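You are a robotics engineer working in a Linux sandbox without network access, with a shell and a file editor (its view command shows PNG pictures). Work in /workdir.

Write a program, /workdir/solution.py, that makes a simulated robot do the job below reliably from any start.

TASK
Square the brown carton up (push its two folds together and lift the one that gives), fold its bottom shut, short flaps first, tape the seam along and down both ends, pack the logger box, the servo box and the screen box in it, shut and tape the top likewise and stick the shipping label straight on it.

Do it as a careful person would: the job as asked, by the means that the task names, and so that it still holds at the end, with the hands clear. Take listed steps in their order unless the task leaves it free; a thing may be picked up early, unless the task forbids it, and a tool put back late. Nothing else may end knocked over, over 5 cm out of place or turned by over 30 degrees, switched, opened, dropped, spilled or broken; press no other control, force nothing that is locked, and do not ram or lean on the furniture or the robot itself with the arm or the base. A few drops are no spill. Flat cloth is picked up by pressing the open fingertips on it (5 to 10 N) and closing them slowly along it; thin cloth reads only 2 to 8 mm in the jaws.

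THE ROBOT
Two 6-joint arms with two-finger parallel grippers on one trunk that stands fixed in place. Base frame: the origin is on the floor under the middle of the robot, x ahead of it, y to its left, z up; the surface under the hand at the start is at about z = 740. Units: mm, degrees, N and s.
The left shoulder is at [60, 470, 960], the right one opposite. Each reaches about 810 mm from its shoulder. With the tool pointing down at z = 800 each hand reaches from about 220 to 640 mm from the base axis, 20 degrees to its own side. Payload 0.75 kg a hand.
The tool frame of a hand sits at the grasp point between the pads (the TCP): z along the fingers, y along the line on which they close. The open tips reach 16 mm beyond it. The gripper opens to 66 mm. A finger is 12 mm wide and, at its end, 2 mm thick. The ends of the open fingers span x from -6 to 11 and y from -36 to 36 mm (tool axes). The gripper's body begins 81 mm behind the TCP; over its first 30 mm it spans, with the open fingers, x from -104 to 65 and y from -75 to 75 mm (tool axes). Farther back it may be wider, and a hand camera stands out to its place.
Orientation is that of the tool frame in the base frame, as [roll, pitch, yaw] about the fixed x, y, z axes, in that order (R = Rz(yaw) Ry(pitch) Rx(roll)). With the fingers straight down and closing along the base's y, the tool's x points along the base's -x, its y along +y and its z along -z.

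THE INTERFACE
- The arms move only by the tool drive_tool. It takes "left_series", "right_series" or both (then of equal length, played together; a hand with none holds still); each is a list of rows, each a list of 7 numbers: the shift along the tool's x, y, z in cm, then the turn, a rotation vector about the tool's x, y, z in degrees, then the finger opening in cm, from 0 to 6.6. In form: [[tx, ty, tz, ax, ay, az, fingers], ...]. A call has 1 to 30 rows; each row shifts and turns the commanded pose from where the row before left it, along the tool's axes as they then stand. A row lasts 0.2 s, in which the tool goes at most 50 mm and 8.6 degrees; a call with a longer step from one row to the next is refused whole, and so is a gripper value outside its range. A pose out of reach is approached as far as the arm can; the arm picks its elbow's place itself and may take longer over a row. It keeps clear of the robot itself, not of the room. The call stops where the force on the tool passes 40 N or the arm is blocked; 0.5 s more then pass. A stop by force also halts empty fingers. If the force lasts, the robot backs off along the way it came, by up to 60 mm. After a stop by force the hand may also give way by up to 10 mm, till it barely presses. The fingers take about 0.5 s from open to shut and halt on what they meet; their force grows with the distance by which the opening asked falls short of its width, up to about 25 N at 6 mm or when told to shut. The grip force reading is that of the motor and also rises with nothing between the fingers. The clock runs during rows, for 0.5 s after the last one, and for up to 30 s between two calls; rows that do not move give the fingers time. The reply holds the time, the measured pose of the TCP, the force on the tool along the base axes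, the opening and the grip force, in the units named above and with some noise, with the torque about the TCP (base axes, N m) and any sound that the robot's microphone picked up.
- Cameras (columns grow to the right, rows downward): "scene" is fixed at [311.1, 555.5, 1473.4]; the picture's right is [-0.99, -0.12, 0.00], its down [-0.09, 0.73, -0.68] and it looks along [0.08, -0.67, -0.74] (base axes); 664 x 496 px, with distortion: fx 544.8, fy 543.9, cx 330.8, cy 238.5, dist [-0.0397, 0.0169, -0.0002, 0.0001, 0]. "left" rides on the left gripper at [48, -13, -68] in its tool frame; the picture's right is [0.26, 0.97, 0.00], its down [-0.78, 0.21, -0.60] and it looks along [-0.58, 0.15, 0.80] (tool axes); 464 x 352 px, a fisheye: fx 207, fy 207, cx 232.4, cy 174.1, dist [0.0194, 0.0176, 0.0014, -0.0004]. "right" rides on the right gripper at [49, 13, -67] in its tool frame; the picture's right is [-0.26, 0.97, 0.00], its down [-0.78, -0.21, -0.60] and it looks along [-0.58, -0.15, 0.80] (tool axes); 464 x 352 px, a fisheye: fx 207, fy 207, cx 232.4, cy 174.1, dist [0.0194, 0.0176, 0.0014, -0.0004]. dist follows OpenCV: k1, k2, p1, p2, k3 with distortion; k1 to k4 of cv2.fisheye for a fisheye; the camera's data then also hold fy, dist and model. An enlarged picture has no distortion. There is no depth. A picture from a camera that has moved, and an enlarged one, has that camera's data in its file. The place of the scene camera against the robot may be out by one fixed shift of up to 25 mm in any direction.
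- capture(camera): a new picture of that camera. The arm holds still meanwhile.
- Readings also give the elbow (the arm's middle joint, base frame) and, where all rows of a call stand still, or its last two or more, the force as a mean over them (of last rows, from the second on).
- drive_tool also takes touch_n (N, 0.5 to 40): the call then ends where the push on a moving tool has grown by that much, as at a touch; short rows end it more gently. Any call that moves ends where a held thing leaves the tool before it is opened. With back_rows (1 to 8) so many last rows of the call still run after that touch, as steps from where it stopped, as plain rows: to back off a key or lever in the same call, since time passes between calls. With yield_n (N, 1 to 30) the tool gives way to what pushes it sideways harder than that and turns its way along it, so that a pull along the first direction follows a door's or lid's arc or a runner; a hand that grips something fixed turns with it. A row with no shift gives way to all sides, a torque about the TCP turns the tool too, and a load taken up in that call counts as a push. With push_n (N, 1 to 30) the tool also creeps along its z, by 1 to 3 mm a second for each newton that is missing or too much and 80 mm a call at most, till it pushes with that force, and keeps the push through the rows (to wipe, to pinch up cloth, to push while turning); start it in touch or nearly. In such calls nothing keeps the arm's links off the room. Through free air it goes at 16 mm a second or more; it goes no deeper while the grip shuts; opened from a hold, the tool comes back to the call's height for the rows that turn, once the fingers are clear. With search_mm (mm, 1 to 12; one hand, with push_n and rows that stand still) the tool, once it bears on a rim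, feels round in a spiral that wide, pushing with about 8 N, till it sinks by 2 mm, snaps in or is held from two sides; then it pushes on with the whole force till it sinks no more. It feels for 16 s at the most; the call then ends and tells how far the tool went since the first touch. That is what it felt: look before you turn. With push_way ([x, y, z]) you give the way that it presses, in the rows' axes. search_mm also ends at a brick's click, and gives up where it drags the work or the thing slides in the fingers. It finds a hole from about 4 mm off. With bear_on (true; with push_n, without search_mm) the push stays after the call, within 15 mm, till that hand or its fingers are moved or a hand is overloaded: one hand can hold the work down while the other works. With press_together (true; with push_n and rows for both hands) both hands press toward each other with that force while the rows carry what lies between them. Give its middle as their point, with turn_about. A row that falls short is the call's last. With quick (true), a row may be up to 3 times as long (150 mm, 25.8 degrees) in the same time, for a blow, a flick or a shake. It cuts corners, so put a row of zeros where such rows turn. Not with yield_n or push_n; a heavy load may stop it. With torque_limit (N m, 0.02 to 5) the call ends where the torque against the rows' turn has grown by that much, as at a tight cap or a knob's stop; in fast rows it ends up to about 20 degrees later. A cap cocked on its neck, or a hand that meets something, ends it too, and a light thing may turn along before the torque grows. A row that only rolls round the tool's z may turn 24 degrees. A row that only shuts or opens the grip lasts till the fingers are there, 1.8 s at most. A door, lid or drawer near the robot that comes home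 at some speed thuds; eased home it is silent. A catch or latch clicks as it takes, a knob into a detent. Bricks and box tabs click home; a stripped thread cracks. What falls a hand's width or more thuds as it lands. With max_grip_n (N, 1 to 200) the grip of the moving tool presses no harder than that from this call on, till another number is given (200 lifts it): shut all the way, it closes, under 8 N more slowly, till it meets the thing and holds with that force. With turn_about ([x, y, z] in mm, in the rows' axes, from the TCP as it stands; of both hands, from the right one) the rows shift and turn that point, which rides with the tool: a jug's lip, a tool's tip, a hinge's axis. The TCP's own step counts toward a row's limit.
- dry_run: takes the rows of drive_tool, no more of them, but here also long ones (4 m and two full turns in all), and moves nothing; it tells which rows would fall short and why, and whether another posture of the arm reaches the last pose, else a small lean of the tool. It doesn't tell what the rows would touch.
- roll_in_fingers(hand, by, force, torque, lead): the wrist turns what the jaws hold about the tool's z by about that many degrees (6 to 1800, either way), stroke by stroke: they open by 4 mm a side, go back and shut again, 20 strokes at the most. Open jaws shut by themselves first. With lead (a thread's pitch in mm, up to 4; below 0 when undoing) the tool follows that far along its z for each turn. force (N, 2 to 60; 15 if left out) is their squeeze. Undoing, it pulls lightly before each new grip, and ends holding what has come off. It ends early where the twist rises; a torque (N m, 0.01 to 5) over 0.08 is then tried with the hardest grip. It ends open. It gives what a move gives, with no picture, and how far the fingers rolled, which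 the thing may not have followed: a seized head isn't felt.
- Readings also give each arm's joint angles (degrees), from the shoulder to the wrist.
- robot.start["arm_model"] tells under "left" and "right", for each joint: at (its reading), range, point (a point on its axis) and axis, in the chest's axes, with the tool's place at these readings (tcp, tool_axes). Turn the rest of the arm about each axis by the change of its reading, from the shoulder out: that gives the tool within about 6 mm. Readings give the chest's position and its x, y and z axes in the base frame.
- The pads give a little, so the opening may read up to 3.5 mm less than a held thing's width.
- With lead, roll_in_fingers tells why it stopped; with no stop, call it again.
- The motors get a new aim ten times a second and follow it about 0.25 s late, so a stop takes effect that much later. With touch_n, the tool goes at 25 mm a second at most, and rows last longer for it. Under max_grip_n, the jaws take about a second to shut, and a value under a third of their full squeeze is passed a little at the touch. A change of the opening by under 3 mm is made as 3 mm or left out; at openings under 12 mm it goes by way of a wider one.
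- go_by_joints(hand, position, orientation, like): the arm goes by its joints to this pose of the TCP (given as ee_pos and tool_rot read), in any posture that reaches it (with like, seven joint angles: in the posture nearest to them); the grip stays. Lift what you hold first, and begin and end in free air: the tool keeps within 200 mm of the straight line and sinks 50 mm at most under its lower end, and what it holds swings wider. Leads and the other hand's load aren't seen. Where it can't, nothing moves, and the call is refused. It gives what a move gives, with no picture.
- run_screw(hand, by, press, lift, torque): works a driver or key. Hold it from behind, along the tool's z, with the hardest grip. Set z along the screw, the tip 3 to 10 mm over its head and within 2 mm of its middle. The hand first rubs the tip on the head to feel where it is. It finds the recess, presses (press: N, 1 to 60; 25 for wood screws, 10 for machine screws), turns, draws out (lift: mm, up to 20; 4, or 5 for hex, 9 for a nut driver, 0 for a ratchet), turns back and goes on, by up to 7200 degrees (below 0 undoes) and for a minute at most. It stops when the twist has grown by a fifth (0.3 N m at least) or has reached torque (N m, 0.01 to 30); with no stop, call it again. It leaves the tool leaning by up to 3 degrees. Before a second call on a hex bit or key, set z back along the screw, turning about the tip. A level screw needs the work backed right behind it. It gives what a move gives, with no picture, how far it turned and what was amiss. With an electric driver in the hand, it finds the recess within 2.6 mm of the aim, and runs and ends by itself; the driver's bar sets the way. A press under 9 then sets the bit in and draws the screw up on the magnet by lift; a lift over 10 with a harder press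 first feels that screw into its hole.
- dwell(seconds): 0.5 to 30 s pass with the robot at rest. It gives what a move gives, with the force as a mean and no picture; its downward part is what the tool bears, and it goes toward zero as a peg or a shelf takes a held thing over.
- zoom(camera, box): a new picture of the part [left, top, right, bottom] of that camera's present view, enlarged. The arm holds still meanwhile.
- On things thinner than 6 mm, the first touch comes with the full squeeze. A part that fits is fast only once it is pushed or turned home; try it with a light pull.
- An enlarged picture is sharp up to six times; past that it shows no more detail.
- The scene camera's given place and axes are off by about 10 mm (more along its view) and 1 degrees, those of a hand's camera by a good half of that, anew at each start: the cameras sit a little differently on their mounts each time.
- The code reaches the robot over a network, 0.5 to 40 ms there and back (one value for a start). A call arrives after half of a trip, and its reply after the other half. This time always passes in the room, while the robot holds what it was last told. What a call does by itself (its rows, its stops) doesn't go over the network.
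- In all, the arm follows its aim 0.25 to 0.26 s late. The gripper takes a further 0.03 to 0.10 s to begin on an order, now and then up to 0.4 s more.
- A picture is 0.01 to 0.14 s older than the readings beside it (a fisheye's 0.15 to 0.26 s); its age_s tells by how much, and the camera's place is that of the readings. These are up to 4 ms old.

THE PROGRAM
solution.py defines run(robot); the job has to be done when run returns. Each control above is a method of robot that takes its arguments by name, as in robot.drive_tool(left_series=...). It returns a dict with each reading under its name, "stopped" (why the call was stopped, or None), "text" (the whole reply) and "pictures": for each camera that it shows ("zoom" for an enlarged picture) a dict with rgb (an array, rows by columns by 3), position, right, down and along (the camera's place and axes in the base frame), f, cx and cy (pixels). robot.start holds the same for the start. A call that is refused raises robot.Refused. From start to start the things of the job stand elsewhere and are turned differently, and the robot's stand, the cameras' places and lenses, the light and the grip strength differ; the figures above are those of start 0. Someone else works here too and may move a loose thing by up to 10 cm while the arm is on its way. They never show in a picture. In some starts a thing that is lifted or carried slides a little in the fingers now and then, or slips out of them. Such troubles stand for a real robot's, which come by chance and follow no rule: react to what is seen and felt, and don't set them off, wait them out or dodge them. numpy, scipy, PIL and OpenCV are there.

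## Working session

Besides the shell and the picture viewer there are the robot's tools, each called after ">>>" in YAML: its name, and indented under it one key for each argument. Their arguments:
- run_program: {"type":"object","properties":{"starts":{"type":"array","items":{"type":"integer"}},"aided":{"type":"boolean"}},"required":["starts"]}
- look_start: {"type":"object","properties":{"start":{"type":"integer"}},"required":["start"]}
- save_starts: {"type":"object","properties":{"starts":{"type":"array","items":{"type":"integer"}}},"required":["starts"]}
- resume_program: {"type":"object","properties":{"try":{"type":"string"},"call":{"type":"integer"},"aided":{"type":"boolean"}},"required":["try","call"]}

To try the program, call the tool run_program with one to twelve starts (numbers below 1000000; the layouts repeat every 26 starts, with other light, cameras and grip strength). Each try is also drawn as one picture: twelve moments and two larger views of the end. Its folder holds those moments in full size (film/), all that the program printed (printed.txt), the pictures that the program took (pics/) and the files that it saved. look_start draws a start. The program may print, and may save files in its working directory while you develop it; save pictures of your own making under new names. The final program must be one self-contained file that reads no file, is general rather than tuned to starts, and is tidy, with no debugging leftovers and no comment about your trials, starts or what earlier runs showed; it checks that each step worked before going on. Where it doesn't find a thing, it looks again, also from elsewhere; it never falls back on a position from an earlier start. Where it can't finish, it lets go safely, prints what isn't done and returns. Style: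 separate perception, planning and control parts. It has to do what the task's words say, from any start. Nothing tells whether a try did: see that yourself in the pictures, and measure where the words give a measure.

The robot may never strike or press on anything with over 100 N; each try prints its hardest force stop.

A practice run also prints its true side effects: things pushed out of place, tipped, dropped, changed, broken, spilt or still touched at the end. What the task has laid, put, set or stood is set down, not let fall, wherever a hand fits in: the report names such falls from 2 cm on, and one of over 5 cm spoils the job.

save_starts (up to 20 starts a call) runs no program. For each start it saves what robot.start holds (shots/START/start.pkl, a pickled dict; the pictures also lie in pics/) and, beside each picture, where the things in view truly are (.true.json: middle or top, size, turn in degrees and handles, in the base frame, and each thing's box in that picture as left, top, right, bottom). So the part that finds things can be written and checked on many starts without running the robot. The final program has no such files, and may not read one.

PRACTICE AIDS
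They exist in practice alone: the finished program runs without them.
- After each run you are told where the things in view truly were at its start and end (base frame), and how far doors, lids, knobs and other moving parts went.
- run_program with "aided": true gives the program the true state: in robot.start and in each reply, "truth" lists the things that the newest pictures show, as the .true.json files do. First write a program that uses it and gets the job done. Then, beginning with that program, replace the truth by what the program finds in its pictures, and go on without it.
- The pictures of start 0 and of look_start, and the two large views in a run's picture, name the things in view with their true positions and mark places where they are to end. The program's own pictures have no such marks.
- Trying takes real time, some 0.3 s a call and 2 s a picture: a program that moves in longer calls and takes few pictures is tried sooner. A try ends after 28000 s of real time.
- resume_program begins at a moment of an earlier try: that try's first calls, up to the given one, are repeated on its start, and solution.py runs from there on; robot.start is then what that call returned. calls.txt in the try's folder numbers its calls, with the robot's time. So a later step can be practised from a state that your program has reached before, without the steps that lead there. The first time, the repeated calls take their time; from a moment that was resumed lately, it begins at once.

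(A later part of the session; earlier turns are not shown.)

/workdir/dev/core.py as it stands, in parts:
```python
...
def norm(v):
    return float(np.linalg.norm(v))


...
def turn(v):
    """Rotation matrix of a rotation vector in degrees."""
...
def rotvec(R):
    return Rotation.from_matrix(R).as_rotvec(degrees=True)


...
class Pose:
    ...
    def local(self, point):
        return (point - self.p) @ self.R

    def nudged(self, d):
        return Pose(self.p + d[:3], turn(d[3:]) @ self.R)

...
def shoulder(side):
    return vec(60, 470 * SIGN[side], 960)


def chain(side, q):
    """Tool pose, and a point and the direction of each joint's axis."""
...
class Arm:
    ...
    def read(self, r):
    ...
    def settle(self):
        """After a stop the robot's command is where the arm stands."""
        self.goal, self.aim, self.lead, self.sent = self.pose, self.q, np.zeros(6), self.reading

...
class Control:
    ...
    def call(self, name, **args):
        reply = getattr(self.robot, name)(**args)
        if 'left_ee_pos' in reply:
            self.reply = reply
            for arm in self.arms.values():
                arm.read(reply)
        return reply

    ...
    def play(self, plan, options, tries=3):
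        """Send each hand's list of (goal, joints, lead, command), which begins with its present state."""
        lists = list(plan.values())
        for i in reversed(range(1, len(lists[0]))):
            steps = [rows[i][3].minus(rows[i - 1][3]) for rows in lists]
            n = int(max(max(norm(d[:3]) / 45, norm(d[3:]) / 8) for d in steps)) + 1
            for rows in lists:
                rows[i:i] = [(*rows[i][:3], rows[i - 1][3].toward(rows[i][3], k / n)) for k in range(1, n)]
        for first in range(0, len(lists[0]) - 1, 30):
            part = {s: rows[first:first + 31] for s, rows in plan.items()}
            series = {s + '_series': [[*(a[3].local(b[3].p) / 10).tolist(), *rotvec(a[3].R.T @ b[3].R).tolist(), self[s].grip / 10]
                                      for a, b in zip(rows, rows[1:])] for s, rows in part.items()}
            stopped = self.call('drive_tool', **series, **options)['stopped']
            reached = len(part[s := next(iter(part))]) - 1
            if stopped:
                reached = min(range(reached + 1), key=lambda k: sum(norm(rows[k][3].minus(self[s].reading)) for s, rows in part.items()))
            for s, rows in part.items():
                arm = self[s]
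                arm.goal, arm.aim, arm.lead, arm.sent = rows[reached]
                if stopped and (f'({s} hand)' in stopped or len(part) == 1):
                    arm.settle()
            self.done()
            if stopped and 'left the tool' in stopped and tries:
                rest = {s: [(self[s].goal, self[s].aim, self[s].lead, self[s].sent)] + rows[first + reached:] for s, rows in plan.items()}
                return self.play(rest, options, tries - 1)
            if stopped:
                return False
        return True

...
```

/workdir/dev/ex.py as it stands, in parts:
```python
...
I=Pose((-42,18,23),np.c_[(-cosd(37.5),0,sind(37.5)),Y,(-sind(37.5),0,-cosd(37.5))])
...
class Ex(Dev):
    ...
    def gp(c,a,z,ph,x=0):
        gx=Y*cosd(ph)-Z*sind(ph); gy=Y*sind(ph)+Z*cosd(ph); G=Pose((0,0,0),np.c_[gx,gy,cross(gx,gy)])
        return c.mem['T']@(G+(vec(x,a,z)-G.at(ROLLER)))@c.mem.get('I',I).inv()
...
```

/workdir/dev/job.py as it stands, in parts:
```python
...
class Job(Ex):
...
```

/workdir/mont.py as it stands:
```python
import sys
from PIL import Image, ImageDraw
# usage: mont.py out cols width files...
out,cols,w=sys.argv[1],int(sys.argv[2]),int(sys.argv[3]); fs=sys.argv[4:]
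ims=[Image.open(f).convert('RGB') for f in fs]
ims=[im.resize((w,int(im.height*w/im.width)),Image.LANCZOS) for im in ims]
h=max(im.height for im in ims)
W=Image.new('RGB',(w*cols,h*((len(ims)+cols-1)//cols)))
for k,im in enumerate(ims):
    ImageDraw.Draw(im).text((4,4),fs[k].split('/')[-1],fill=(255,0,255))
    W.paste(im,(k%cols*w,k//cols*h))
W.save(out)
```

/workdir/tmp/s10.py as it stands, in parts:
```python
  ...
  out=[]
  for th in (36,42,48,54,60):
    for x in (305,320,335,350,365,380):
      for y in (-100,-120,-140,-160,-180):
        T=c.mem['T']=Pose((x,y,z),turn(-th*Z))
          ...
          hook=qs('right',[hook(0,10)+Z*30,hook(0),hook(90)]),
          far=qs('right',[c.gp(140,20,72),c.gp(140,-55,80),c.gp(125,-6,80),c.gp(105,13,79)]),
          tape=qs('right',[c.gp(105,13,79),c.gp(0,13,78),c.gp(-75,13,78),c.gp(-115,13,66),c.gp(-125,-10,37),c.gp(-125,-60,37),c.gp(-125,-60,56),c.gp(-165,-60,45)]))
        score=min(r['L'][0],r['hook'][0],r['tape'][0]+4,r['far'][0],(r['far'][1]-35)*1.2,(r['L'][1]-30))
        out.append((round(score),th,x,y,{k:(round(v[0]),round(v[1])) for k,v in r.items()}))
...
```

>>> resume_program:
  try: "071_start0"
  call: 128
  aided: true

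```text
start 0: the program crashed; ended at 306 s after 97 calls; force stops 0; side effects: parcel gun is still touched; picture: runs/077_start0/film.png
truly, at the start (base frame, mm): brown carton middle [324.0, -44.0, 742.0], turned -94.0 degrees; logger box middle [542.0, 143.0, 760.0], turned -27.0 degrees; brown carton inside top [284.0, -41.0, 818.0], turned -94.0 degrees; servo box middle [605.0, -196.0, 757.0], turned 141.0 degrees; screen box middle [520.0, -31.0, 755.0], turned 75.0 degrees; shipping label middle [539.0, -321.0, 815.0], turned -87.0 degrees; brown carton back top flap middle [396.0, -200.0, 751.0], turned to 0.0 degrees (shut 90.0, open 0.0); brown carton back wall middle [312.0, -194.0, 751.0], turned to 178.0 degrees (shut 90.0, open 0.0); brown carton back bottom flap middle [229.0, -187.0, 751.0], turned to 0.0 degrees (shut 90.0, open 0.0); brown carton front top flap middle [407.0, -51.0, 742.0], turned to 0.0 degrees (shut 90.0, open 0.0); label feeder middle [565.0, -320.0, 777.0], turned -87.0 degrees; brown carton left top flap middle [406.0, -15.0, 748.0], turned to 0.0 degrees (shut 90.0, open 0.0); brown carton left wall middle [327.0, -9.0, 748.0], turned to 2.0 degrees (shut 90.0, open 0.0); brown carton front bottom flap middle [240.0, -38.0, 742.0], turned to 0.0 degrees (shut 90.0, open 0.0); brown carton left bottom flap middle [247.0, -3.0, 748.0], turned to 0.0 degrees (shut 90.0, open 0.0); red tape gun middle [458.0, -501.0, 769.0], turned 3.0 degrees
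truly, at the end (base frame, mm): brown carton middle [292.0, -99.0, 861.0], turned -142.0 degrees; logger box middle [542.0, 143.0, 760.0], turned -27.0 degrees; brown carton inside top [340.0, -160.0, 901.0], turned -142.0 degrees; servo box middle [605.0, -196.0, 757.0], turned 141.0 degrees; screen box middle [520.0, -31.0, 755.0], turned 75.0 degrees; shipping label middle [539.0, -321.0, 815.0], turned -87.0 degrees; red tape gun middle [462.0, -502.0, 826.0], turned 5.0 degrees; brown carton left bottom flap middle [399.0, -114.0, 903.0], turned to 89.7 degrees (shut 90.0, open 0.0); brown carton left wall middle [429.0, -90.0, 861.0], turned to 90.6 degrees (shut 90.0, open 0.0); brown carton front bottom flap middle [316.0, -129.0, 907.0], turned to 90.0 degrees (shut 90.0, open 0.0); label feeder middle [565.0, -320.0, 777.0], turned -87.0 degrees; brown carton back bottom flap middle [365.0, -189.0, 907.0], turned to 90.0 degrees (shut 90.0, open 0.0); brown carton left top flap middle [429.0, -90.0, 782.0], turned to 0.0 degrees (shut 90.0, open 0.0); brown carton back wall middle [389.0, -219.0, 861.0], turned to 89.4 degrees (shut 90.0, open 0.0); brown carton right bottom flap middle [282.0, -205.0, 903.0], turned to 89.7 degrees (shut 90.0, open 0.0); brown carton right top flap middle [253.0, -228.0, 782.0], turned to -0.0 degrees (shut 90.0, open 0.0)
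truly, parts that move: brown carton back top flap turns from 90 (shut) to 0 (open) degrees: 0 at the start, 0 to 3.9 on the way, 2.4 at the end; brown carton back wall turns from 90 (shut) to 0 (open) degrees: 178 at the start, 89.4 to 178 on the way, 89.4 at the end; brown carton back bottom flap turns from 90 (shut) to 0 (open) degrees: 0 at the start, -1.7 to 90.3 on the way, 90 at the end; brown carton front top flap turns from 90 (shut) to 0 (open) degrees: 0 at the start, -0.5 to 4.5 on the way, 2.2 at the end; brown carton left top flap turns from 90 (shut) to 0 (open) degrees: 0 at the start, 0 to 0 on the way, 0 at the end; brown carton left wall turns from 90 (shut) to 0 (open) degrees: 2 at the start, 2 to 90.6 on the way, 90.6 at the end; brown carton front bottom flap turns from 90 (shut) to 0 (open) degrees: 0 at the start, 0 to 90.3 on the way, 90 at the end; brown carton left bottom flap turns from 90 (shut) to 0 (open) degrees: 0 at the start, 0 to 90 on the way, 89.7 at the end
] [8 5 2] [-1 1 -0]
[213] [-111 13 66 90 10] [0.2 -115.2 11.5] [9 4 2] [-1 1 -0]
[214] [-115 13 66 90 10] [0.1 -119.9 11.5] [9 4 3] [-1 1 -0]
[215] [-119 13 66 90 10] [1.7 -128.3 7.7] [10 5 -1] [-2 2 -1]
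[216] [-123 13 66 90 10] [1.4 -132.1 8.0] [9 4 -1] [-2 2 -1]
[217] [-127 13 66 90 10] [0.4 -135.2 8.8] [9 4 -2] [-2 2 -1]
[218] [-131 13 66 90 10] [-0.8 -139.5 8.6] [9 5 -1] [-2 2 -1]
[219] [-135 13 66 90 10] [-0.4 -144.6 9.0] [8 4 -2] [-2 2 -1]
[220] [-139 13 66 90 10] [-0.2 -149.2 8.9] [8 4 -1] [-2 2 -1]
[221] [-143 13 66 90 10] [0.8 -153.2 8.9] [8 4 0] [-2 2 -1]
       pv38 ip2.2 roller[-1 -143 11] ph66 ax[-1.0, -1.0] long 90.0/90.0 sw 3.8 90.6 [390 -220 861] y-142.0
[223] >> right hand out of reach, approached as far as the arm can: row 14 (row 14: the arm would meet the robot's body; short by 7.0 mm and 2.0 degrees)
[223] [-160 -60 37 180 11] [0.2 -151.6 7.2] [6 -0 -1] [0 -1 -0]
       pv38 ip2.5 roller[-1 -143 14] ph33 ax[0.0, -0.0] long 90.0/90.0 sw 3.9 90.6 [390 -220 861] y-142.0
[225] [-160 -60 46 180 8] [-1.6 -151.4 3.6] [-6 -0 -10] [0 -1 0]
[226] [-160 -60 51 180 8] [-1.3 -148.4 6.5] [-6 -3 -9] [1 -1 0]
[227] [-160 -60 56 180 8] [-1.7 -147.8 4.9] [-5 -2 -10] [1 -1 1]
       pv38 ip2.6 roller[-4 -137 9] ph52 ax[1.0, -1.0] long 90.0/90.0 sw 3.9 90.6 [390 -220 861] y-142.0
[229] >> heard: snap
(np.float64(28.40885618780465), array([-14.1, -12.4, 138.2,  30.6,  20.5, -42.7]))
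Traceback (most recent call last):
  File "solution.py", line 5, in run
    c.tape(T); c.return_gun(); c.pic((0,0,0),90); c.opening()
               ~~~~~~~~~~~~^^
  File "/workdir/dev/job.py", line 217, in return_gun
    c.move(dict(right=P), speed=130); c.trim('right'); c.cap('scene'); c.gun()
                                      ~~~~~~^^^^^^^^^
  File "/workdir/dev/core.py", line 341, in trim
    if not off or not self.move({s: None for s in off}):
                      ~~~~~~~~~^^^^^^^^^^^^^^^^^^^^^^^^
  File "/workdir/dev/core.py", line 296, in move
    plan[s].append((goal, *arm.command(goal, *plan[s][-1][1:3])))
                           ~~~~~~~~~~~^^^^^^^^^^^^^^^^^^^^^^^^^
  File "/workdir/dev/core.py", line 229, in command
    raise Failed(f'the {self.side} hand cannot reach {goal.p.round()}')
core.Failed: the right hand cannot reach [ 412. -521.  787.]
```

```bash
cd /workdir && cut -c1-170 runs/077_start0/printed.txt | head -42; rm -f tmp/m.png; python3 mont.py tmp/m.png 2 660 runs/077_start0/pics/*zoom.png
```

```text
resumed; match 0.0 call 136
     box [338 -5 861] u[-0.07, -1.0, 0.0] v[-0.0, -0.0, -1.0] th90 bot(f,r,b,l) 50 87 -1 87 top -0 -0 - 0 res 0.9
   room 40   travel right 2 2 hops [ 45.4  27.9  60.4  20.3  69.1 -43.8]
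   pinched 2.5 25.2
     box [340 -158 861] u[-0.79, -0.62, -0.0] v[0.0, -0.0, -1.0] th90 bot(f,r,b,l) 50 87 0 86 top - -0 2 0 res 0.8
   room 18   travel left 1 1 hops [ 76.6  28.3  60.7 -26.   46.8 -55.1]
   room 19   travel right 2 2 hops [ 38.4  28.4  44.9   0.  106.7   0.3]
[161] 45 sh 86/87 long 49.5/0.3 sw 1.5 90.3 [388 -218 861] y-142.0 l:F[-4 15 0] e[-0 2 0] x[-0 0 2]
[162] 60 sh 87/88 long 58.6/0.3 sw 2.2 90.5 [388 -219 861] y-142.0 l:F[-4 16 2] e[-1 -1 2] x[0 1 0]
[163] 75 sh 88/89 long 72.6/0.3 sw 3.6 90.6 [389 -220 861] y-142.0 l:F[-4 15 4] e[-0 -2 2] x[0 2 -2]
[164] 90 sh 89/89 long 84.7/0.3 sw 3.3 90.6 [389 -220 861] y-142.0 l:F[0 -4 7] e[-0 -2 5] x[1 3 -5]
[165] pinned sh 90/90 long 90.3/0.3 sw 3.1 90.6 [389 -219 861] y-142.0 l:F[0 -7 14] e[-1 -1 -0] x[1 3 -5] r:F[3 3 0] e[-1 0 -0] x[-1 0 2]
[167] 0 sh 90/90 long 90.3/1.2 sw 3.1 90.6 [389 -220 861] y-142.0 r:F[-8 -8 -7] e[-0 -1 1] x[-1 1 1]
[168] 10 sh 90/90 long 90.3/4.3 sw 3.1 90.6 [389 -219 861] y-142.0 r:F[-10 -12 -1] e[5 -5 2] x[-4 5 0]
[169] 20 sh 90/90 long 90.3/9.8 sw 3.1 90.6 [389 -219 861] y-142.0 r:F[5 -1 9] e[8 -9 1] x[-10 11 -1]
[170] 30 sh 90/90 long 90.3/20.7 sw 3.0 90.6 [389 -219 861] y-142.0 r:F[6 -4 10] e[8 -7 2] x[-16 16 -2]
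[171] 40 sh 90/90 long 90.3/39.5 sw 2.9 90.6 [389 -219 861] y-142.0 r:F[9 -3 8] e[3 -2 -1] x[-18 17 -1]
[172] 50 sh 90/90 long 90.3/50.6 sw 2.9 90.6 [389 -219 861] y-142.0 r:F[8 -3 8] e[3 -1 -1] x[-20 18 -1]
[173] 60 sh 90/90 long 90.3/61.9 sw 2.9 90.6 [389 -219 861] y-142.0 r:F[7 -3 8] e[0 1 -0] x[-20 18 -1]
[174] 70 sh 90/90 long 90.3/72.7 sw 2.9 90.6 [389 -219 861] y-142.0 r:F[6 -2 8] e[-4 3 1] x[-17 15 -1]
[175] 80 sh 90/90 long 90.3/82.4 sw 2.9 90.5 [389 -219 861] y-142.0 r:F[4 -1 8] e[-4 4 0] x[-14 12 -1]
[176] 90 sh 90/90 long 90.3/90.1 sw 2.9 90.5 [389 -219 861] y-142.0 r:F[3 -1 11] e[-4 4 2] x[-11 10 -2]
[177] both sh 90/90 long 90.3/90.3 sw 2.9 90.5 [389 -219 861] y-142.0 l:F[-1 -0 14] e[-1 -1 -1] x[1 3 -5] r:F[5 3 21] e[-4 4 1] x[-11 10 -2]
[183] hold sh 90/90 long 90.3/90.3 sw 1.8 90.6 [388 -218 861] y-142.0 l:F[-2 1 13] e[1 0 -0] x[-1 -0 3] r:F[-0 -2 19] e[-5 5 1] x[-11 10 -2]
[186] left only sh 90/90 long 89.4/90.0 sw 2.3 90.6 [388 -219 861] y-142.0 l:F[-0 1 12] e[1 0 0] x[-1 -0 3] r:F[-9 -7 -6] e[0 -1 1] x[0 0 0]
     box [340 -159 861] u[-0.79, -0.62, -0.0] v[-0.0, 0.0, -1.0] th91 bot(f,r,b,l) 89 90 90 90 top 3 -0 2 - res 0.8
   travel right 1 1 hops [ -8.   10.4 114.1   0.   55.6 -11. ]
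     gun  c[459 -500 889] y4.0 t37 in hand: c[-45 19 24] h[29 1 -33]
       pv37 ip-0.0 roller[2 143 -56] ph81 ax[-0.0, 1.0] long 89.4/89.9 sw 2.5 90.6 [389 -219 861] y-142.0
[201] >> heard: rip, rip, rip
[201] [45 13 78 90 11] [1.9 46.8 13.6] [14 8 7] [-0 -1 0]
       pv38 ip5.1 roller[0 66 14] ph72 ax[0.0, -0.0] long 90.0/90.0 sw 2.5 90.6 [388 -219 861] y-142.0
[206] >> heard: rip, rip
[206] [-75 13 78 90 11] [0.4 -75.7 13.4] [9 4 5] [-0 -0 0]
       pv38 ip2.0 roller[-1 -67 13] ph76 ax[0.0, -0.0] long 90.0/90.0 sw 3.7 90.6 [389 -220 861] y-142.0
[210] >> heard: rip
[210] [-95 13 66 90 10] [-0.1 -95.7 11.4] [8 2 4] [-0 0 -0]
[211] >> heard: rip
[211] [-103 13 66 90 10] [-1.0 -104.4 11.2] [8 4 1] [-0 0 -0]
[212] [-107 13 66 90 10] [-0.7 -110.5 11.6] [8 5 2] [-1 1 -0]
[213] [-111 13 66 90 10] [0.2 -115.2 11.5] [9 4 2] [-1 1 -0]
[214] [-115 13 66 90 10] [0.1 -119.9 11.5] [9 4 3] [-1 1 -0]
```

```bash
cd /workdir && grep -n "capture" runs/077_start0/calls.txt | tail -7 | tr '\n' ';'
python3 - <<'E'
s=open('dev/core.py').read()
s=s.replace("""            stopped = self.call('drive_tool', **series, **options)['stopped']
""","""            reply = self.call('drive_tool', **series, **options)
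            short = [s for s in part if f'{s} hand out of reach' in reply['text']]
            stopped = reply['stopped'] or (short and 'out of reach')
""")
s=s.replace("""                if stopped and (f'({s} hand)' in stopped or len(part) == 1):
                    arm.settle()
""","""                if reply['stopped'] and (f'({s} hand)' in stopped or len(part) == 1):
                    arm.settle()
                elif s in short:
                    arm.goal, arm.aim, arm.sent = arm.pose, arm.q, arm.sent.nudged(arm.error)
""")
open('dev/core.py','w').write(s)
E
cat > solution.py <<'E'
import sys; sys.path.insert(0,'/workdir/dev')
from job import *
def run(robot):
    c=Job(robot,0); R=c['right']
    for z,th,x,y in ((906,52,335,-155),(832,43,322,-130),(832,43,335,-140),(832,48,350,-140),(832,38,320,-140)):
        c.mem['T']=Pose((x,y,z),turn(-th*Z)); out=[]
        for ph in (32,37,42):
          for a in (-130,-145,-160):
            P=[R.sent,c.gp(-100,13,66),c.gp(a,-10,ph),c.gp(a,-66,ph)]
            rows=[[*(p.local(q.p)/10).tolist(),*rotvec(p.R.T@q.R).tolist(),0] for p,q in zip(P,P[1:])]
            t=robot.dry_run(right_series=rows)['text']; out.append(f"{ph}/{a}:"+('X' if 'short' in t and 'no row' not in t.lower() else 'ok'))
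            if (ph,a)==(32,-160) and z==906: print(t[:400])
        print(z,th,x,y,*out)
E
```

```text
188:188 250.4 s capture;192:192 260.1 s capture;194:194 264.8 s capture;201:201 276.0 s capture;214:214 285.3 s capture;216:216 288.6 s capture;220:220 291.6 s capture;
```

>>> resume_program:
  try: "077_start0"
  call: 200
  aided: true

```text
start 0: the program ran to its end; ended at 276 s after 45 calls; force stops 0; side effects: parcel back bottom is still touched; parcel gun is still touched; parcel front bottom is still touched; picture: runs/078_start0/film.png
truly, at the start (base frame, mm): brown carton middle [324.0, -44.0, 742.0], turned -94.0 degrees; logger box middle [542.0, 143.0, 760.0], turned -27.0 degrees; brown carton inside top [284.0, -41.0, 818.0], turned -94.0 degrees; servo box middle [605.0, -196.0, 757.0], turned 141.0 degrees; screen box middle [520.0, -31.0, 755.0], turned 75.0 degrees; shipping label middle [539.0, -321.0, 815.0], turned -87.0 degrees; brown carton back top flap middle [396.0, -200.0, 751.0], turned to 0.0 degrees (shut 90.0, open 0.0); brown carton back wall middle [312.0, -194.0, 751.0], turned to 178.0 degrees (shut 90.0, open 0.0); brown carton back bottom flap middle [229.0, -187.0, 751.0], turned to 0.0 degrees (shut 90.0, open 0.0); brown carton front top flap middle [407.0, -51.0, 742.0], turned to 0.0 degrees (shut 90.0, open 0.0); label feeder middle [565.0, -320.0, 777.0], turned -87.0 degrees; brown carton left top flap middle [406.0, -15.0, 748.0], turned to 0.0 degrees (shut 90.0, open 0.0); brown carton left wall middle [327.0, -9.0, 748.0], turned to 2.0 degrees (shut 90.0, open 0.0); brown carton front bottom flap middle [240.0, -38.0, 742.0], turned to 0.0 degrees (shut 90.0, open 0.0); brown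 carton left bottom flap middle [247.0, -3.0, 748.0], turned to 0.0 degrees (shut 90.0, open 0.0); red tape gun middle [458.0, -501.0, 769.0], turned 3.0 degrees
truly, at the end (base frame, mm): brown carton middle [293.0, -100.0, 861.0], turned -142.0 degrees; logger box middle [542.0, 143.0, 760.0], turned -27.0 degrees; servo box middle [605.0, -196.0, 757.0], turned 141.0 degrees; screen box middle [520.0, -31.0, 755.0], turned 75.0 degrees; shipping label middle [539.0, -321.0, 815.0], turned -87.0 degrees; brown carton left bottom flap middle [399.0, -115.0, 903.0], turned to 89.7 degrees (shut 90.0, open 0.0); red tape gun middle [299.0, -191.0, 1070.0], turned 39.0 degrees; brown carton back bottom flap middle [366.0, -190.0, 907.0], turned to 90.0 degrees (shut 90.0, open 0.0); brown carton left wall middle [429.0, -91.0, 861.0], turned to 90.6 degrees (shut 90.0, open 0.0); brown carton front bottom flap middle [317.0, -130.0, 907.0], turned to 90.0 degrees (shut 90.0, open 0.0); brown carton back wall middle [389.0, -220.0, 861.0], turned to 89.4 degrees (shut 90.0, open 0.0); brown carton right bottom flap middle [283.0, -205.0, 903.0], turned to 89.7 degrees (shut 90.0, open 0.0); brown carton left top flap middle [429.0, -91.0, 781.0], turned to 0.0 degrees (shut 90.0, open 0.0); brown carton front top flap middle [294.0, -101.0, 778.0], turned to 1.7 degrees (shut 90.0, open 0.0); label feeder middle [565.0, -320.0, 777.0], turned -87.0 degrees; carton leaflet middle [792.0, 33.0, 873.0], turned -89.0 degrees
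truly, parts that move: brown carton back top flap turns from 90 (shut) to 0 (open) degrees: 0 at the start, 0 to 3.7 on the way, 3.7 at the end; brown carton back wall turns from 90 (shut) to 0 (open) degrees: 178 at the start, 89.4 to 178 on the way, 89.4 at the end; brown carton back bottom flap turns from 90 (shut) to 0 (open) degrees: 0 at the start, -1.7 to 90.3 on the way, 90 at the end; brown carton front top flap turns from 90 (shut) to 0 (open) degrees: 0 at the start, -0.5 to 4.5 on the way, 1.7 at the end; brown carton left top flap turns from 90 (shut) to 0 (open) degrees: 0 at the start, 0 to 0 on the way, 0 at the end; brown carton left wall turns from 90 (shut) to 0 (open) degrees: 2 at the start, 2 to 90.6 on the way, 90.6 at the end; brown carton front bottom flap turns from 90 (shut) to 0 (open) degrees: 0 at the start, 0 to 90.3 on the way, 90 at the end; brown carton left bottom flap turns from 90 (shut) to 0 (open) degrees: 0 at the start, 0 to 90 on the way, 89.7 at the end
resumed; match 0.1 call 209
right hand would fall short: row 2, 3 (row 2: the arm would meet the robot's body; short by 34.0 mm and 7.0 degrees; no clear posture reaches the last pose from here; it does with the tool turned by [-27.0, 2.0, 13.0] degrees about the base axes)
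906 52 335 -155 32/-130:X 32/-145:X 32/-160:X 37/-130:X 37/-145:X 37/-160:X 42/-130:ok 42/-145:X 42/-160:X
832 43 322 -130 32/-130:X 32/-145:X 32/-160:X 37/-130:X 37/-145:X 37/-160:X 42/-130:X 42/-145:X 42/-160:X
832 43 335 -140 32/-130:X 32/-145:X 32/-160:X 37/-130:X 37/-145:X 37/-160:X 42/-130:X 42/-145:X 42/-160:X
832 48 350 -140 32/-130:X 32/-145:X 32/-160:X 37/-130:X 37/-145:X 37/-160:X 42/-130:X 42/-145:X 42/-160:X
832 38 320 -140 32/-130:X 32/-145:X 32/-160:X 37/-130:X 37/-145:X 37/-160:X 42/-130:X 42/-145:X 42/-160:X
```

```bash
cd /workdir && cat > solution.py <<'E'
import sys; sys.path.insert(0,'/workdir/dev')
from job import *
def run(robot):
    c=Job(robot,0); R=c['right']; rng=np.random.default_rng(1); D=[]
    for i in range(220):
        z=rng.choice([906,832]); th=rng.uniform(20,55); x=rng.uniform(300,400); y=rng.uniform(-170,-70); ph=rng.uniform(35,50); a=-132
        c.mem['T']=Pose((x,y,z),turn(-th*Z))
        P=[R.sent,c.gp(-100,13,66),c.gp(a,-10,ph),c.gp(a,-62,ph)]
        q=R.q
        for p in P[1:]:
            q=ik('right',p,q,None) if q is not None else None
        if q is None: continue
        rows=[[*(p.local(q.p)/10).tolist(),*rotvec(p.R.T@q.R).tolist(),0] for p,q in zip(P,P[1:])]
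        t=robot.dry_run(right_series=rows)['text']; D.append((z,th,x,y,ph,q,t[:200]))
    pickle.dump(D,open('D.pkl','wb'))
E
```

```text
(no output)
```

>>> resume_program:
  try: "077_start0"
  call: 200
  aided: true

```text
start 0: the program ran to its end; ended at 277 s after 220 calls; force stops 0; side effects: parcel back bottom is still touched; parcel gun is still touched; parcel front bottom is still touched; picture: runs/079_start0/film.png
truly, at the start (base frame, mm): brown carton middle [324.0, -44.0, 742.0], turned -94.0 degrees; logger box middle [542.0, 143.0, 760.0], turned -27.0 degrees; brown carton inside top [284.0, -41.0, 818.0], turned -94.0 degrees; servo box middle [605.0, -196.0, 757.0], turned 141.0 degrees; screen box middle [520.0, -31.0, 755.0], turned 75.0 degrees; shipping label middle [539.0, -321.0, 815.0], turned -87.0 degrees; brown carton back top flap middle [396.0, -200.0, 751.0], turned to 0.0 degrees (shut 90.0, open 0.0); brown carton back wall middle [312.0, -194.0, 751.0], turned to 178.0 degrees (shut 90.0, open 0.0); brown carton back bottom flap middle [229.0, -187.0, 751.0], turned to 0.0 degrees (shut 90.0, open 0.0); brown carton front top flap middle [407.0, -51.0, 742.0], turned to 0.0 degrees (shut 90.0, open 0.0); label feeder middle [565.0, -320.0, 777.0], turned -87.0 degrees; brown carton left top flap middle [406.0, -15.0, 748.0], turned to 0.0 degrees (shut 90.0, open 0.0); brown carton left wall middle [327.0, -9.0, 748.0], turned to 2.0 degrees (shut 90.0, open 0.0); brown carton front bottom flap middle [240.0, -38.0, 742.0], turned to 0.0 degrees (shut 90.0, open 0.0); brown carton left bottom flap middle [247.0, -3.0, 748.0], turned to 0.0 degrees (shut 90.0, open 0.0); red tape gun middle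 [458.0, -501.0, 769.0], turned 3.0 degrees
truly, at the end (base frame, mm): brown carton middle [293.0, -100.0, 861.0], turned -142.0 degrees; logger box middle [542.0, 143.0, 760.0], turned -27.0 degrees; servo box middle [605.0, -196.0, 757.0], turned 141.0 degrees; screen box middle [520.0, -31.0, 755.0], turned 75.0 degrees; shipping label middle [539.0, -321.0, 815.0], turned -87.0 degrees; brown carton left bottom flap middle [399.0, -115.0, 903.0], turned to 89.7 degrees (shut 90.0, open 0.0); red tape gun middle [299.0, -191.0, 1070.0], turned 39.0 degrees; brown carton back bottom flap middle [366.0, -190.0, 907.0], turned to 90.0 degrees (shut 90.0, open 0.0); brown carton left wall middle [429.0, -91.0, 861.0], turned to 90.6 degrees (shut 90.0, open 0.0); brown carton front bottom flap middle [317.0, -130.0, 907.0], turned to 90.0 degrees (shut 90.0, open 0.0); brown carton back wall middle [389.0, -220.0, 861.0], turned to 89.4 degrees (shut 90.0, open 0.0); brown carton right bottom flap middle [283.0, -205.0, 903.0], turned to 89.7 degrees (shut 90.0, open 0.0); brown carton left top flap middle [429.0, -91.0, 781.0], turned to 0.0 degrees (shut 90.0, open 0.0); brown carton front top flap middle [294.0, -101.0, 778.0], turned to 1.7 degrees (shut 90.0, open 0.0); label feeder middle [565.0, -320.0, 777.0], turned -87.0 degrees; carton leaflet middle [792.0, 33.0, 873.0], turned -89.0 degrees
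truly, parts that move: brown carton back top flap turns from 90 (shut) to 0 (open) degrees: 0 at the start, 0 to 0 on the way, 0 at the end; brown carton back wall turns from 90 (shut) to 0 (open) degrees: 178 at the start, 89.4 to 178 on the way, 89.4 at the end; brown carton back bottom flap turns from 90 (shut) to 0 (open) degrees: 0 at the start, 0 to 90 on the way, 90 at the end; brown carton front top flap turns from 90 (shut) to 0 (open) degrees: 0 at the start, 0 to 1.7 on the way, 1.7 at the end; brown carton left top flap turns from 90 (shut) to 0 (open) degrees: 0 at the start, 0 to 0 on the way, 0 at the end; brown carton left wall turns from 90 (shut) to 0 (open) degrees: 2 at the start, 2 to 90.6 on the way, 90.6 at the end; brown carton front bottom flap turns from 90 (shut) to 0 (open) degrees: 0 at the start, 0 to 90 on the way, 90 at the end; brown carton left bottom flap turns from 90 (shut) to 0 (open) degrees: 0 at the start, 0 to 89.7 on the way, 89.7 at the end
resumed; match 0.1 call 209
```

```bash
cd /workdir && cat > tmp/d1.py <<'E'
import sys; sys.path.insert(0,'/workdir/dev')
from job import *
import re,collections
D=pickle.load(open('runs/079_start0/D.pkl','rb'))
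print(collections.Counter(re.sub(r'[-\d.]+','#',d[-1])[:90] for d in D))
rows=[]
for z,th,x,y,ph,q,t in D:
    tool,pts,_=chain('right',q); w=pts[3]-shoulder('right')
    rows.append((np.hypot(w[0],w[1]),w[2],'body' in t,'short' in t,q,tool.p))
import cv2
im=np.full((600,1200,3),255,np.uint8)
for r,h,b,s,q,p in rows:
    col=(0,0,255) if b else (255,0,0) if s else (0,160,0)
    cv2.circle(im,(int(r*2-150),int(500-h*2.5)),4,col,-1)
    cv2.circle(im,(int(600+(q[2]-110)*9),int(300-q[4]*2.5)),4,col,-1)
for r in (100,150,200,250,300,350): cv2.putText(im,str(r),(r*2-150,590),0,.5,(0,0,0))
for h in (0,50,100,150): cv2.putText(im,str(h),(0,int(500-h*2.5)),0,.5,(0,0,0))
for r in (110,120,130,140,150,160,170): cv2.putText(im,str(r),(600+(r-110)*9,590),0,.5,(0,0,0))
for h in (-100,-50,0,50,100): cv2.putText(im,str(h),(600,int(300-h*2.5)),0,.5,(0,0,0))
cv2.imwrite('tmp/m.png',im)
E
python3 tmp/d1.py
```

```text
Counter({'every row is in reach': 205, "right hand would fall short: row # (row #: the arm would meet the robot's body; short by #": 14, "right hand would fall short: row #, # (row #: the arm would meet the robot's body; short b": 1})
```

View /workdir/tmp/m.png

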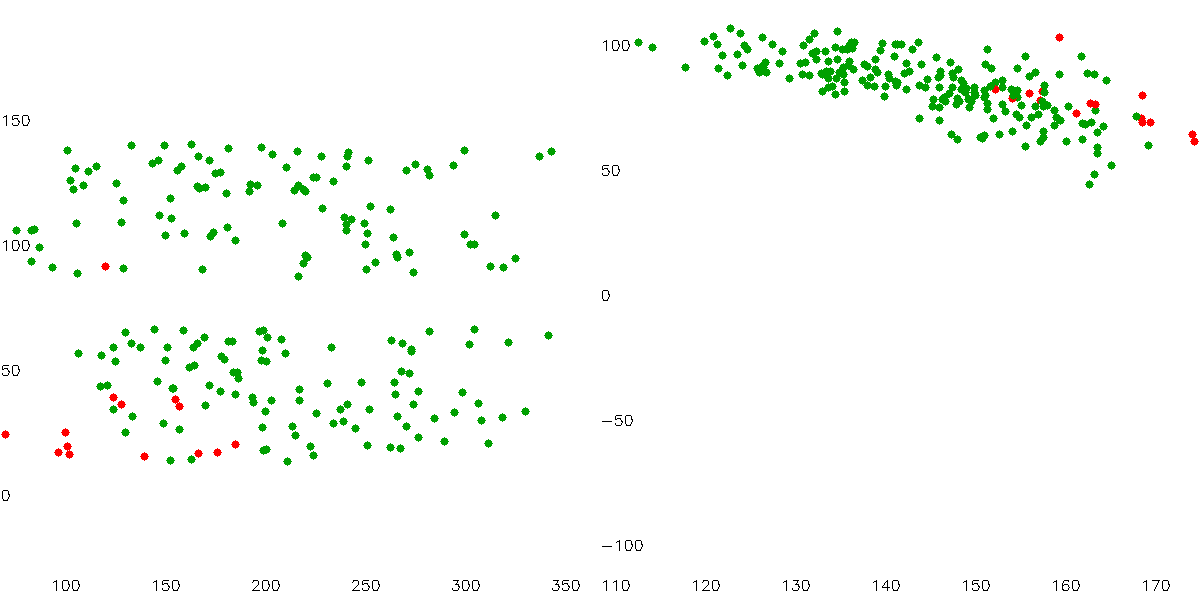

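```bash
cd /workdir && cat > tmp/d1.py <<'E'
import sys; sys.path.insert(0,'/workdir/dev')
from job import *
D=pickle.load(open('runs/079_start0/D.pkl','rb'))
bad=np.array(['body' in d[-1] for d in D]); P=[fk('right',d[5]) for d in D]
S=shoulder('right'); res=[]
pts={'tcp':(0,0,0),'fish':(55,13,-88),'rail+':(0,75,-88),'rail-':(0,-75,-88),'d405':(-100,0,-122),'body':(0,0,-150),'wrist':(0,0,-200),'handle end':I.at(-153,-17,0)}
for n,p in pts.items():
    W=np.array([x.at(vec(*p)) for x in P])
    for zc in (833,870,900,930,960,1000):
        for kind in ('ball','capsule'):
            d=W-vec(60,-470,zc)
            if kind=='capsule': d[:,2]=np.maximum(d[:,2],0)
            f=np.linalg.norm(d,axis=1); t=f[bad].max(); res.append(((f[~bad]<t).sum(),n,zc,kind,round(t)))
    for k in range(3):
        f=W[:,k]; res.append(((f[~bad]<f[bad].max()).sum(),n,k,round(f[bad].max())))
for r in sorted(res,key=lambda r:r[0])[:6]: print(r)
for d in D:
    if 'body' in d[-1]: print(f0(d[:5]),f0(d[5]),d[-1][28:38],d[-1][75:125])
E
python3 tmp/d1.py
```

```text
(np.int64(4), 'rail+', 900, 'ball', 228)
(np.int64(4), 'rail+', 900, 'capsule', 228)
(np.int64(6), 'rail+', 870, 'ball', 245)
(np.int64(6), 'rail+', 870, 'capsule', 245)
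(np.int64(6), 'rail+', 930, 'ball', 215)
(np.int64(6), 'rail+', 930, 'capsule', 215)
[832 48 334 -116 38] [2 -12 170 74 73 -36]  row 3 (ro ody; short by 26.0 mm and 0.0 degrees; no clear po
[832 47 370 -157 41] [-12 -6 159 58 80 -31]  row 3 (ro ody; short by 8.0 mm and 0.0 degrees; no clear pos
[832 46 365 -109 36] [-1 -2 163 71 74 -42]  row 3 (ro ody; short by 12.0 mm and 0.0 degrees; no clear po
[832 31 302 -87 36] [-2 2 156 56 81 -41]  row 3 (ro ody; short by 8.0 mm and 0.0 degrees; no clear pos
[906 44 316 -168 36] [-30 -30 161 44 105 -26]  row 3 (ro ody; short by 27.0 mm and 0.0 degrees; no clear po
[832 43 358 -163 36] [-22 1 158 49 82 -43]  row 3 (ro ody; short by 26.0 mm and 0.0 degrees; no clear po
[832 43 316 -126 42] [-4 -13 165 61 78 -28]  row 3 (ro ody; short by 18.0 mm and 0.0 degrees; no clear po
[832 54 320 -122 41] [19 -28 176 88 63 -21]  row 3 (ro ody; short by 12.0 mm and 0.0 degrees; no clear po
[832 39 316 -142 41] [-12 -7 159 50 83 -32]  row 3 (ro ody; short by 17.0 mm and 0.0 degrees; no clear po
[832 55 339 -120 38] [14 -18 176 90 66 -34]  row 3 (ro ody; short by 17.0 mm and 0.0 degrees; no clear po
[832 45 304 -166 36] [-34 -7 170 40 82 -49]  row 2, 3  s body; short by 32.0 mm and 7.0 degrees; no clear
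[832 46 337 -140 41] [-8 -11 164 60 79 -30]  row 3 (ro ody; short by 20.0 mm and 0.0 degrees; no clear po
[832 32 311 -125 37] [-13 3 154 47 84 -41]  row 3 (ro ody; short by 9.0 mm and 0.0 degrees; no clear pos
[832 49 345 -110 36] [5 -9 170 79 71 -40]  row 3 (ro ody; short by 21.0 mm and 0.0 degrees; no clear po
[832 53 362 -126 36] [2 -9 171 80 71 -42]  row 3 (ro ody; short by 28.0 mm and 0.0 degrees; no clear po
```

```bash
cd /workdir && cat > tmp/d2.py <<'E'
import sys; sys.path.insert(0,'/workdir/dev')
from job import *
from scipy.optimize import minimize
D=pickle.load(open('runs/079_start0/D.pkl','rb'))
bad=np.array(['body' in d[-1] for d in D]); P=[fk('right',d[5]) for d in D]
Rs=np.array([p.R for p in P]); ps=np.array([p.p for p in P])
def f(x): return np.linalg.norm(ps+Rs@x[:3]-x[3:6],axis=1)-x[6]
def cost(x): m=f(x); return np.maximum(0,1+np.where(bad,m,-m)).sum()+1e-5*np.abs(x[6])*100
rng=np.random.default_rng(0); out=[]
for i in range(12):
    r=minimize(cost,np.r_[rng.normal(size=3)*60+(0,0,-90),60,-470,900,200],method='Powell'); out.append((round(r.fun,1),r.x.round()))
for o in sorted(out,key=lambda o:o[0])[:4]: print(o)
E
python3 tmp/d2.py
python3 - <<'E'
s=open('/workdir/tmp/s10.py').read()
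s=s.replace("(36,42,48,54,60)","(24,30,36,42,48,54)").replace("(305,320,335,350,365,380)","(290,305,320,335,350,365,380)").replace("(-100,-120,-140,-160,-180)","(-80,-100,-120,-140,-160,-180)")
s=s.replace("c.gp(-125,-10,37),c.gp(-125,-60,37),c.gp(-125,-60,56),c.gp(-165,-60,45)","c.gp(-130,-10,40),c.gp(-130,-56,40),c.gp(-125,-56,56)").replace("c.gp(140,-55,80)","c.gp(138,-52,80)")
s=s.replace("        score=min(","        body=norm(c.gp(-132,-58,40).at(0,75,-88)-vec(60,-470,900))-228; r['body']=(body,0)\n        score=min(body/1.5,")
open('/workdir/tmp/s10.py','w').write(s)
E
python3 tmp/s10.py
```

```text
(np.float64(1.3), array([  20.,   43., -127.,   58., -488.,  914.,  194.]))
(np.float64(1.3), array([  26.,   45., -129.,   59., -488.,  920.,  189.]))
(np.float64(2.2), array([  14.,   14., -138.,   62., -516.,  877.,  199.]))
(np.float64(2.9), array([ -17.,   41., -124.,   80., -485.,  877.,  209.]))
906 12 54 335 -140 {'L': (23, 62), 'hook': (34, 62), 'far': (30, 45), 'tape': (12, 53), 'body': (27, 0)}
906 11 54 335 -160 {'L': (19, 52), 'hook': (35, 66), 'far': (31, 51), 'tape': (13, 58), 'body': (17, 0)}
906 10 54 350 -160 {'L': (17, 50), 'hook': (34, 62), 'far': (29, 43), 'tape': (14, 52), 'body': (24, 0)}
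906 9 48 335 -160 {'L': (16, 47), 'hook': (34, 64), 'far': (26, 43), 'tape': (18, 51), 'body': (21, 0)}
906 7 54 350 -180 {'L': (11, 37), 'hook': (35, 66), 'far': (29, 49), 'tape': (15, 56), 'body': (16, 0)}
906 6 54 335 -180 {'L': (13, 40), 'hook': (37, 71), 'far': (31, 55), 'tape': (13, 62), 'body': (8, 0)}
832 8 54 320 -80 {'L': (8, 87), 'hook': (26, 62), 'far': (22, 50), 'tape': (5, 59), 'body': (15, 0)}
832 6 48 320 -80 {'L': (26, 84), 'hook': (26, 59), 'far': (17, 40), 'tape': (8, 52), 'body': (12, 0)}
832 5 30 320 -140 {'L': (5, 42), 'hook': (36, 68), 'far': (17, 39), 'tape': (23, 50), 'body': (8, 0)}
832 5 54 365 -120 {'L': (5, 68), 'hook': (27, 60), 'far': (17, 41), 'tape': (9, 52), 'body': (9, 0)}
832 4 48 335 -100 {'L': (22, 76), 'hook': (28, 60), 'far': (17, 40), 'tape': (10, 52), 'body': (6, 0)}
832 4 54 335 -80 {'L': (4, 85), 'hook': (24, 58), 'far': (18, 43), 'tape': (7, 54), 'body': (22, 0)}
```

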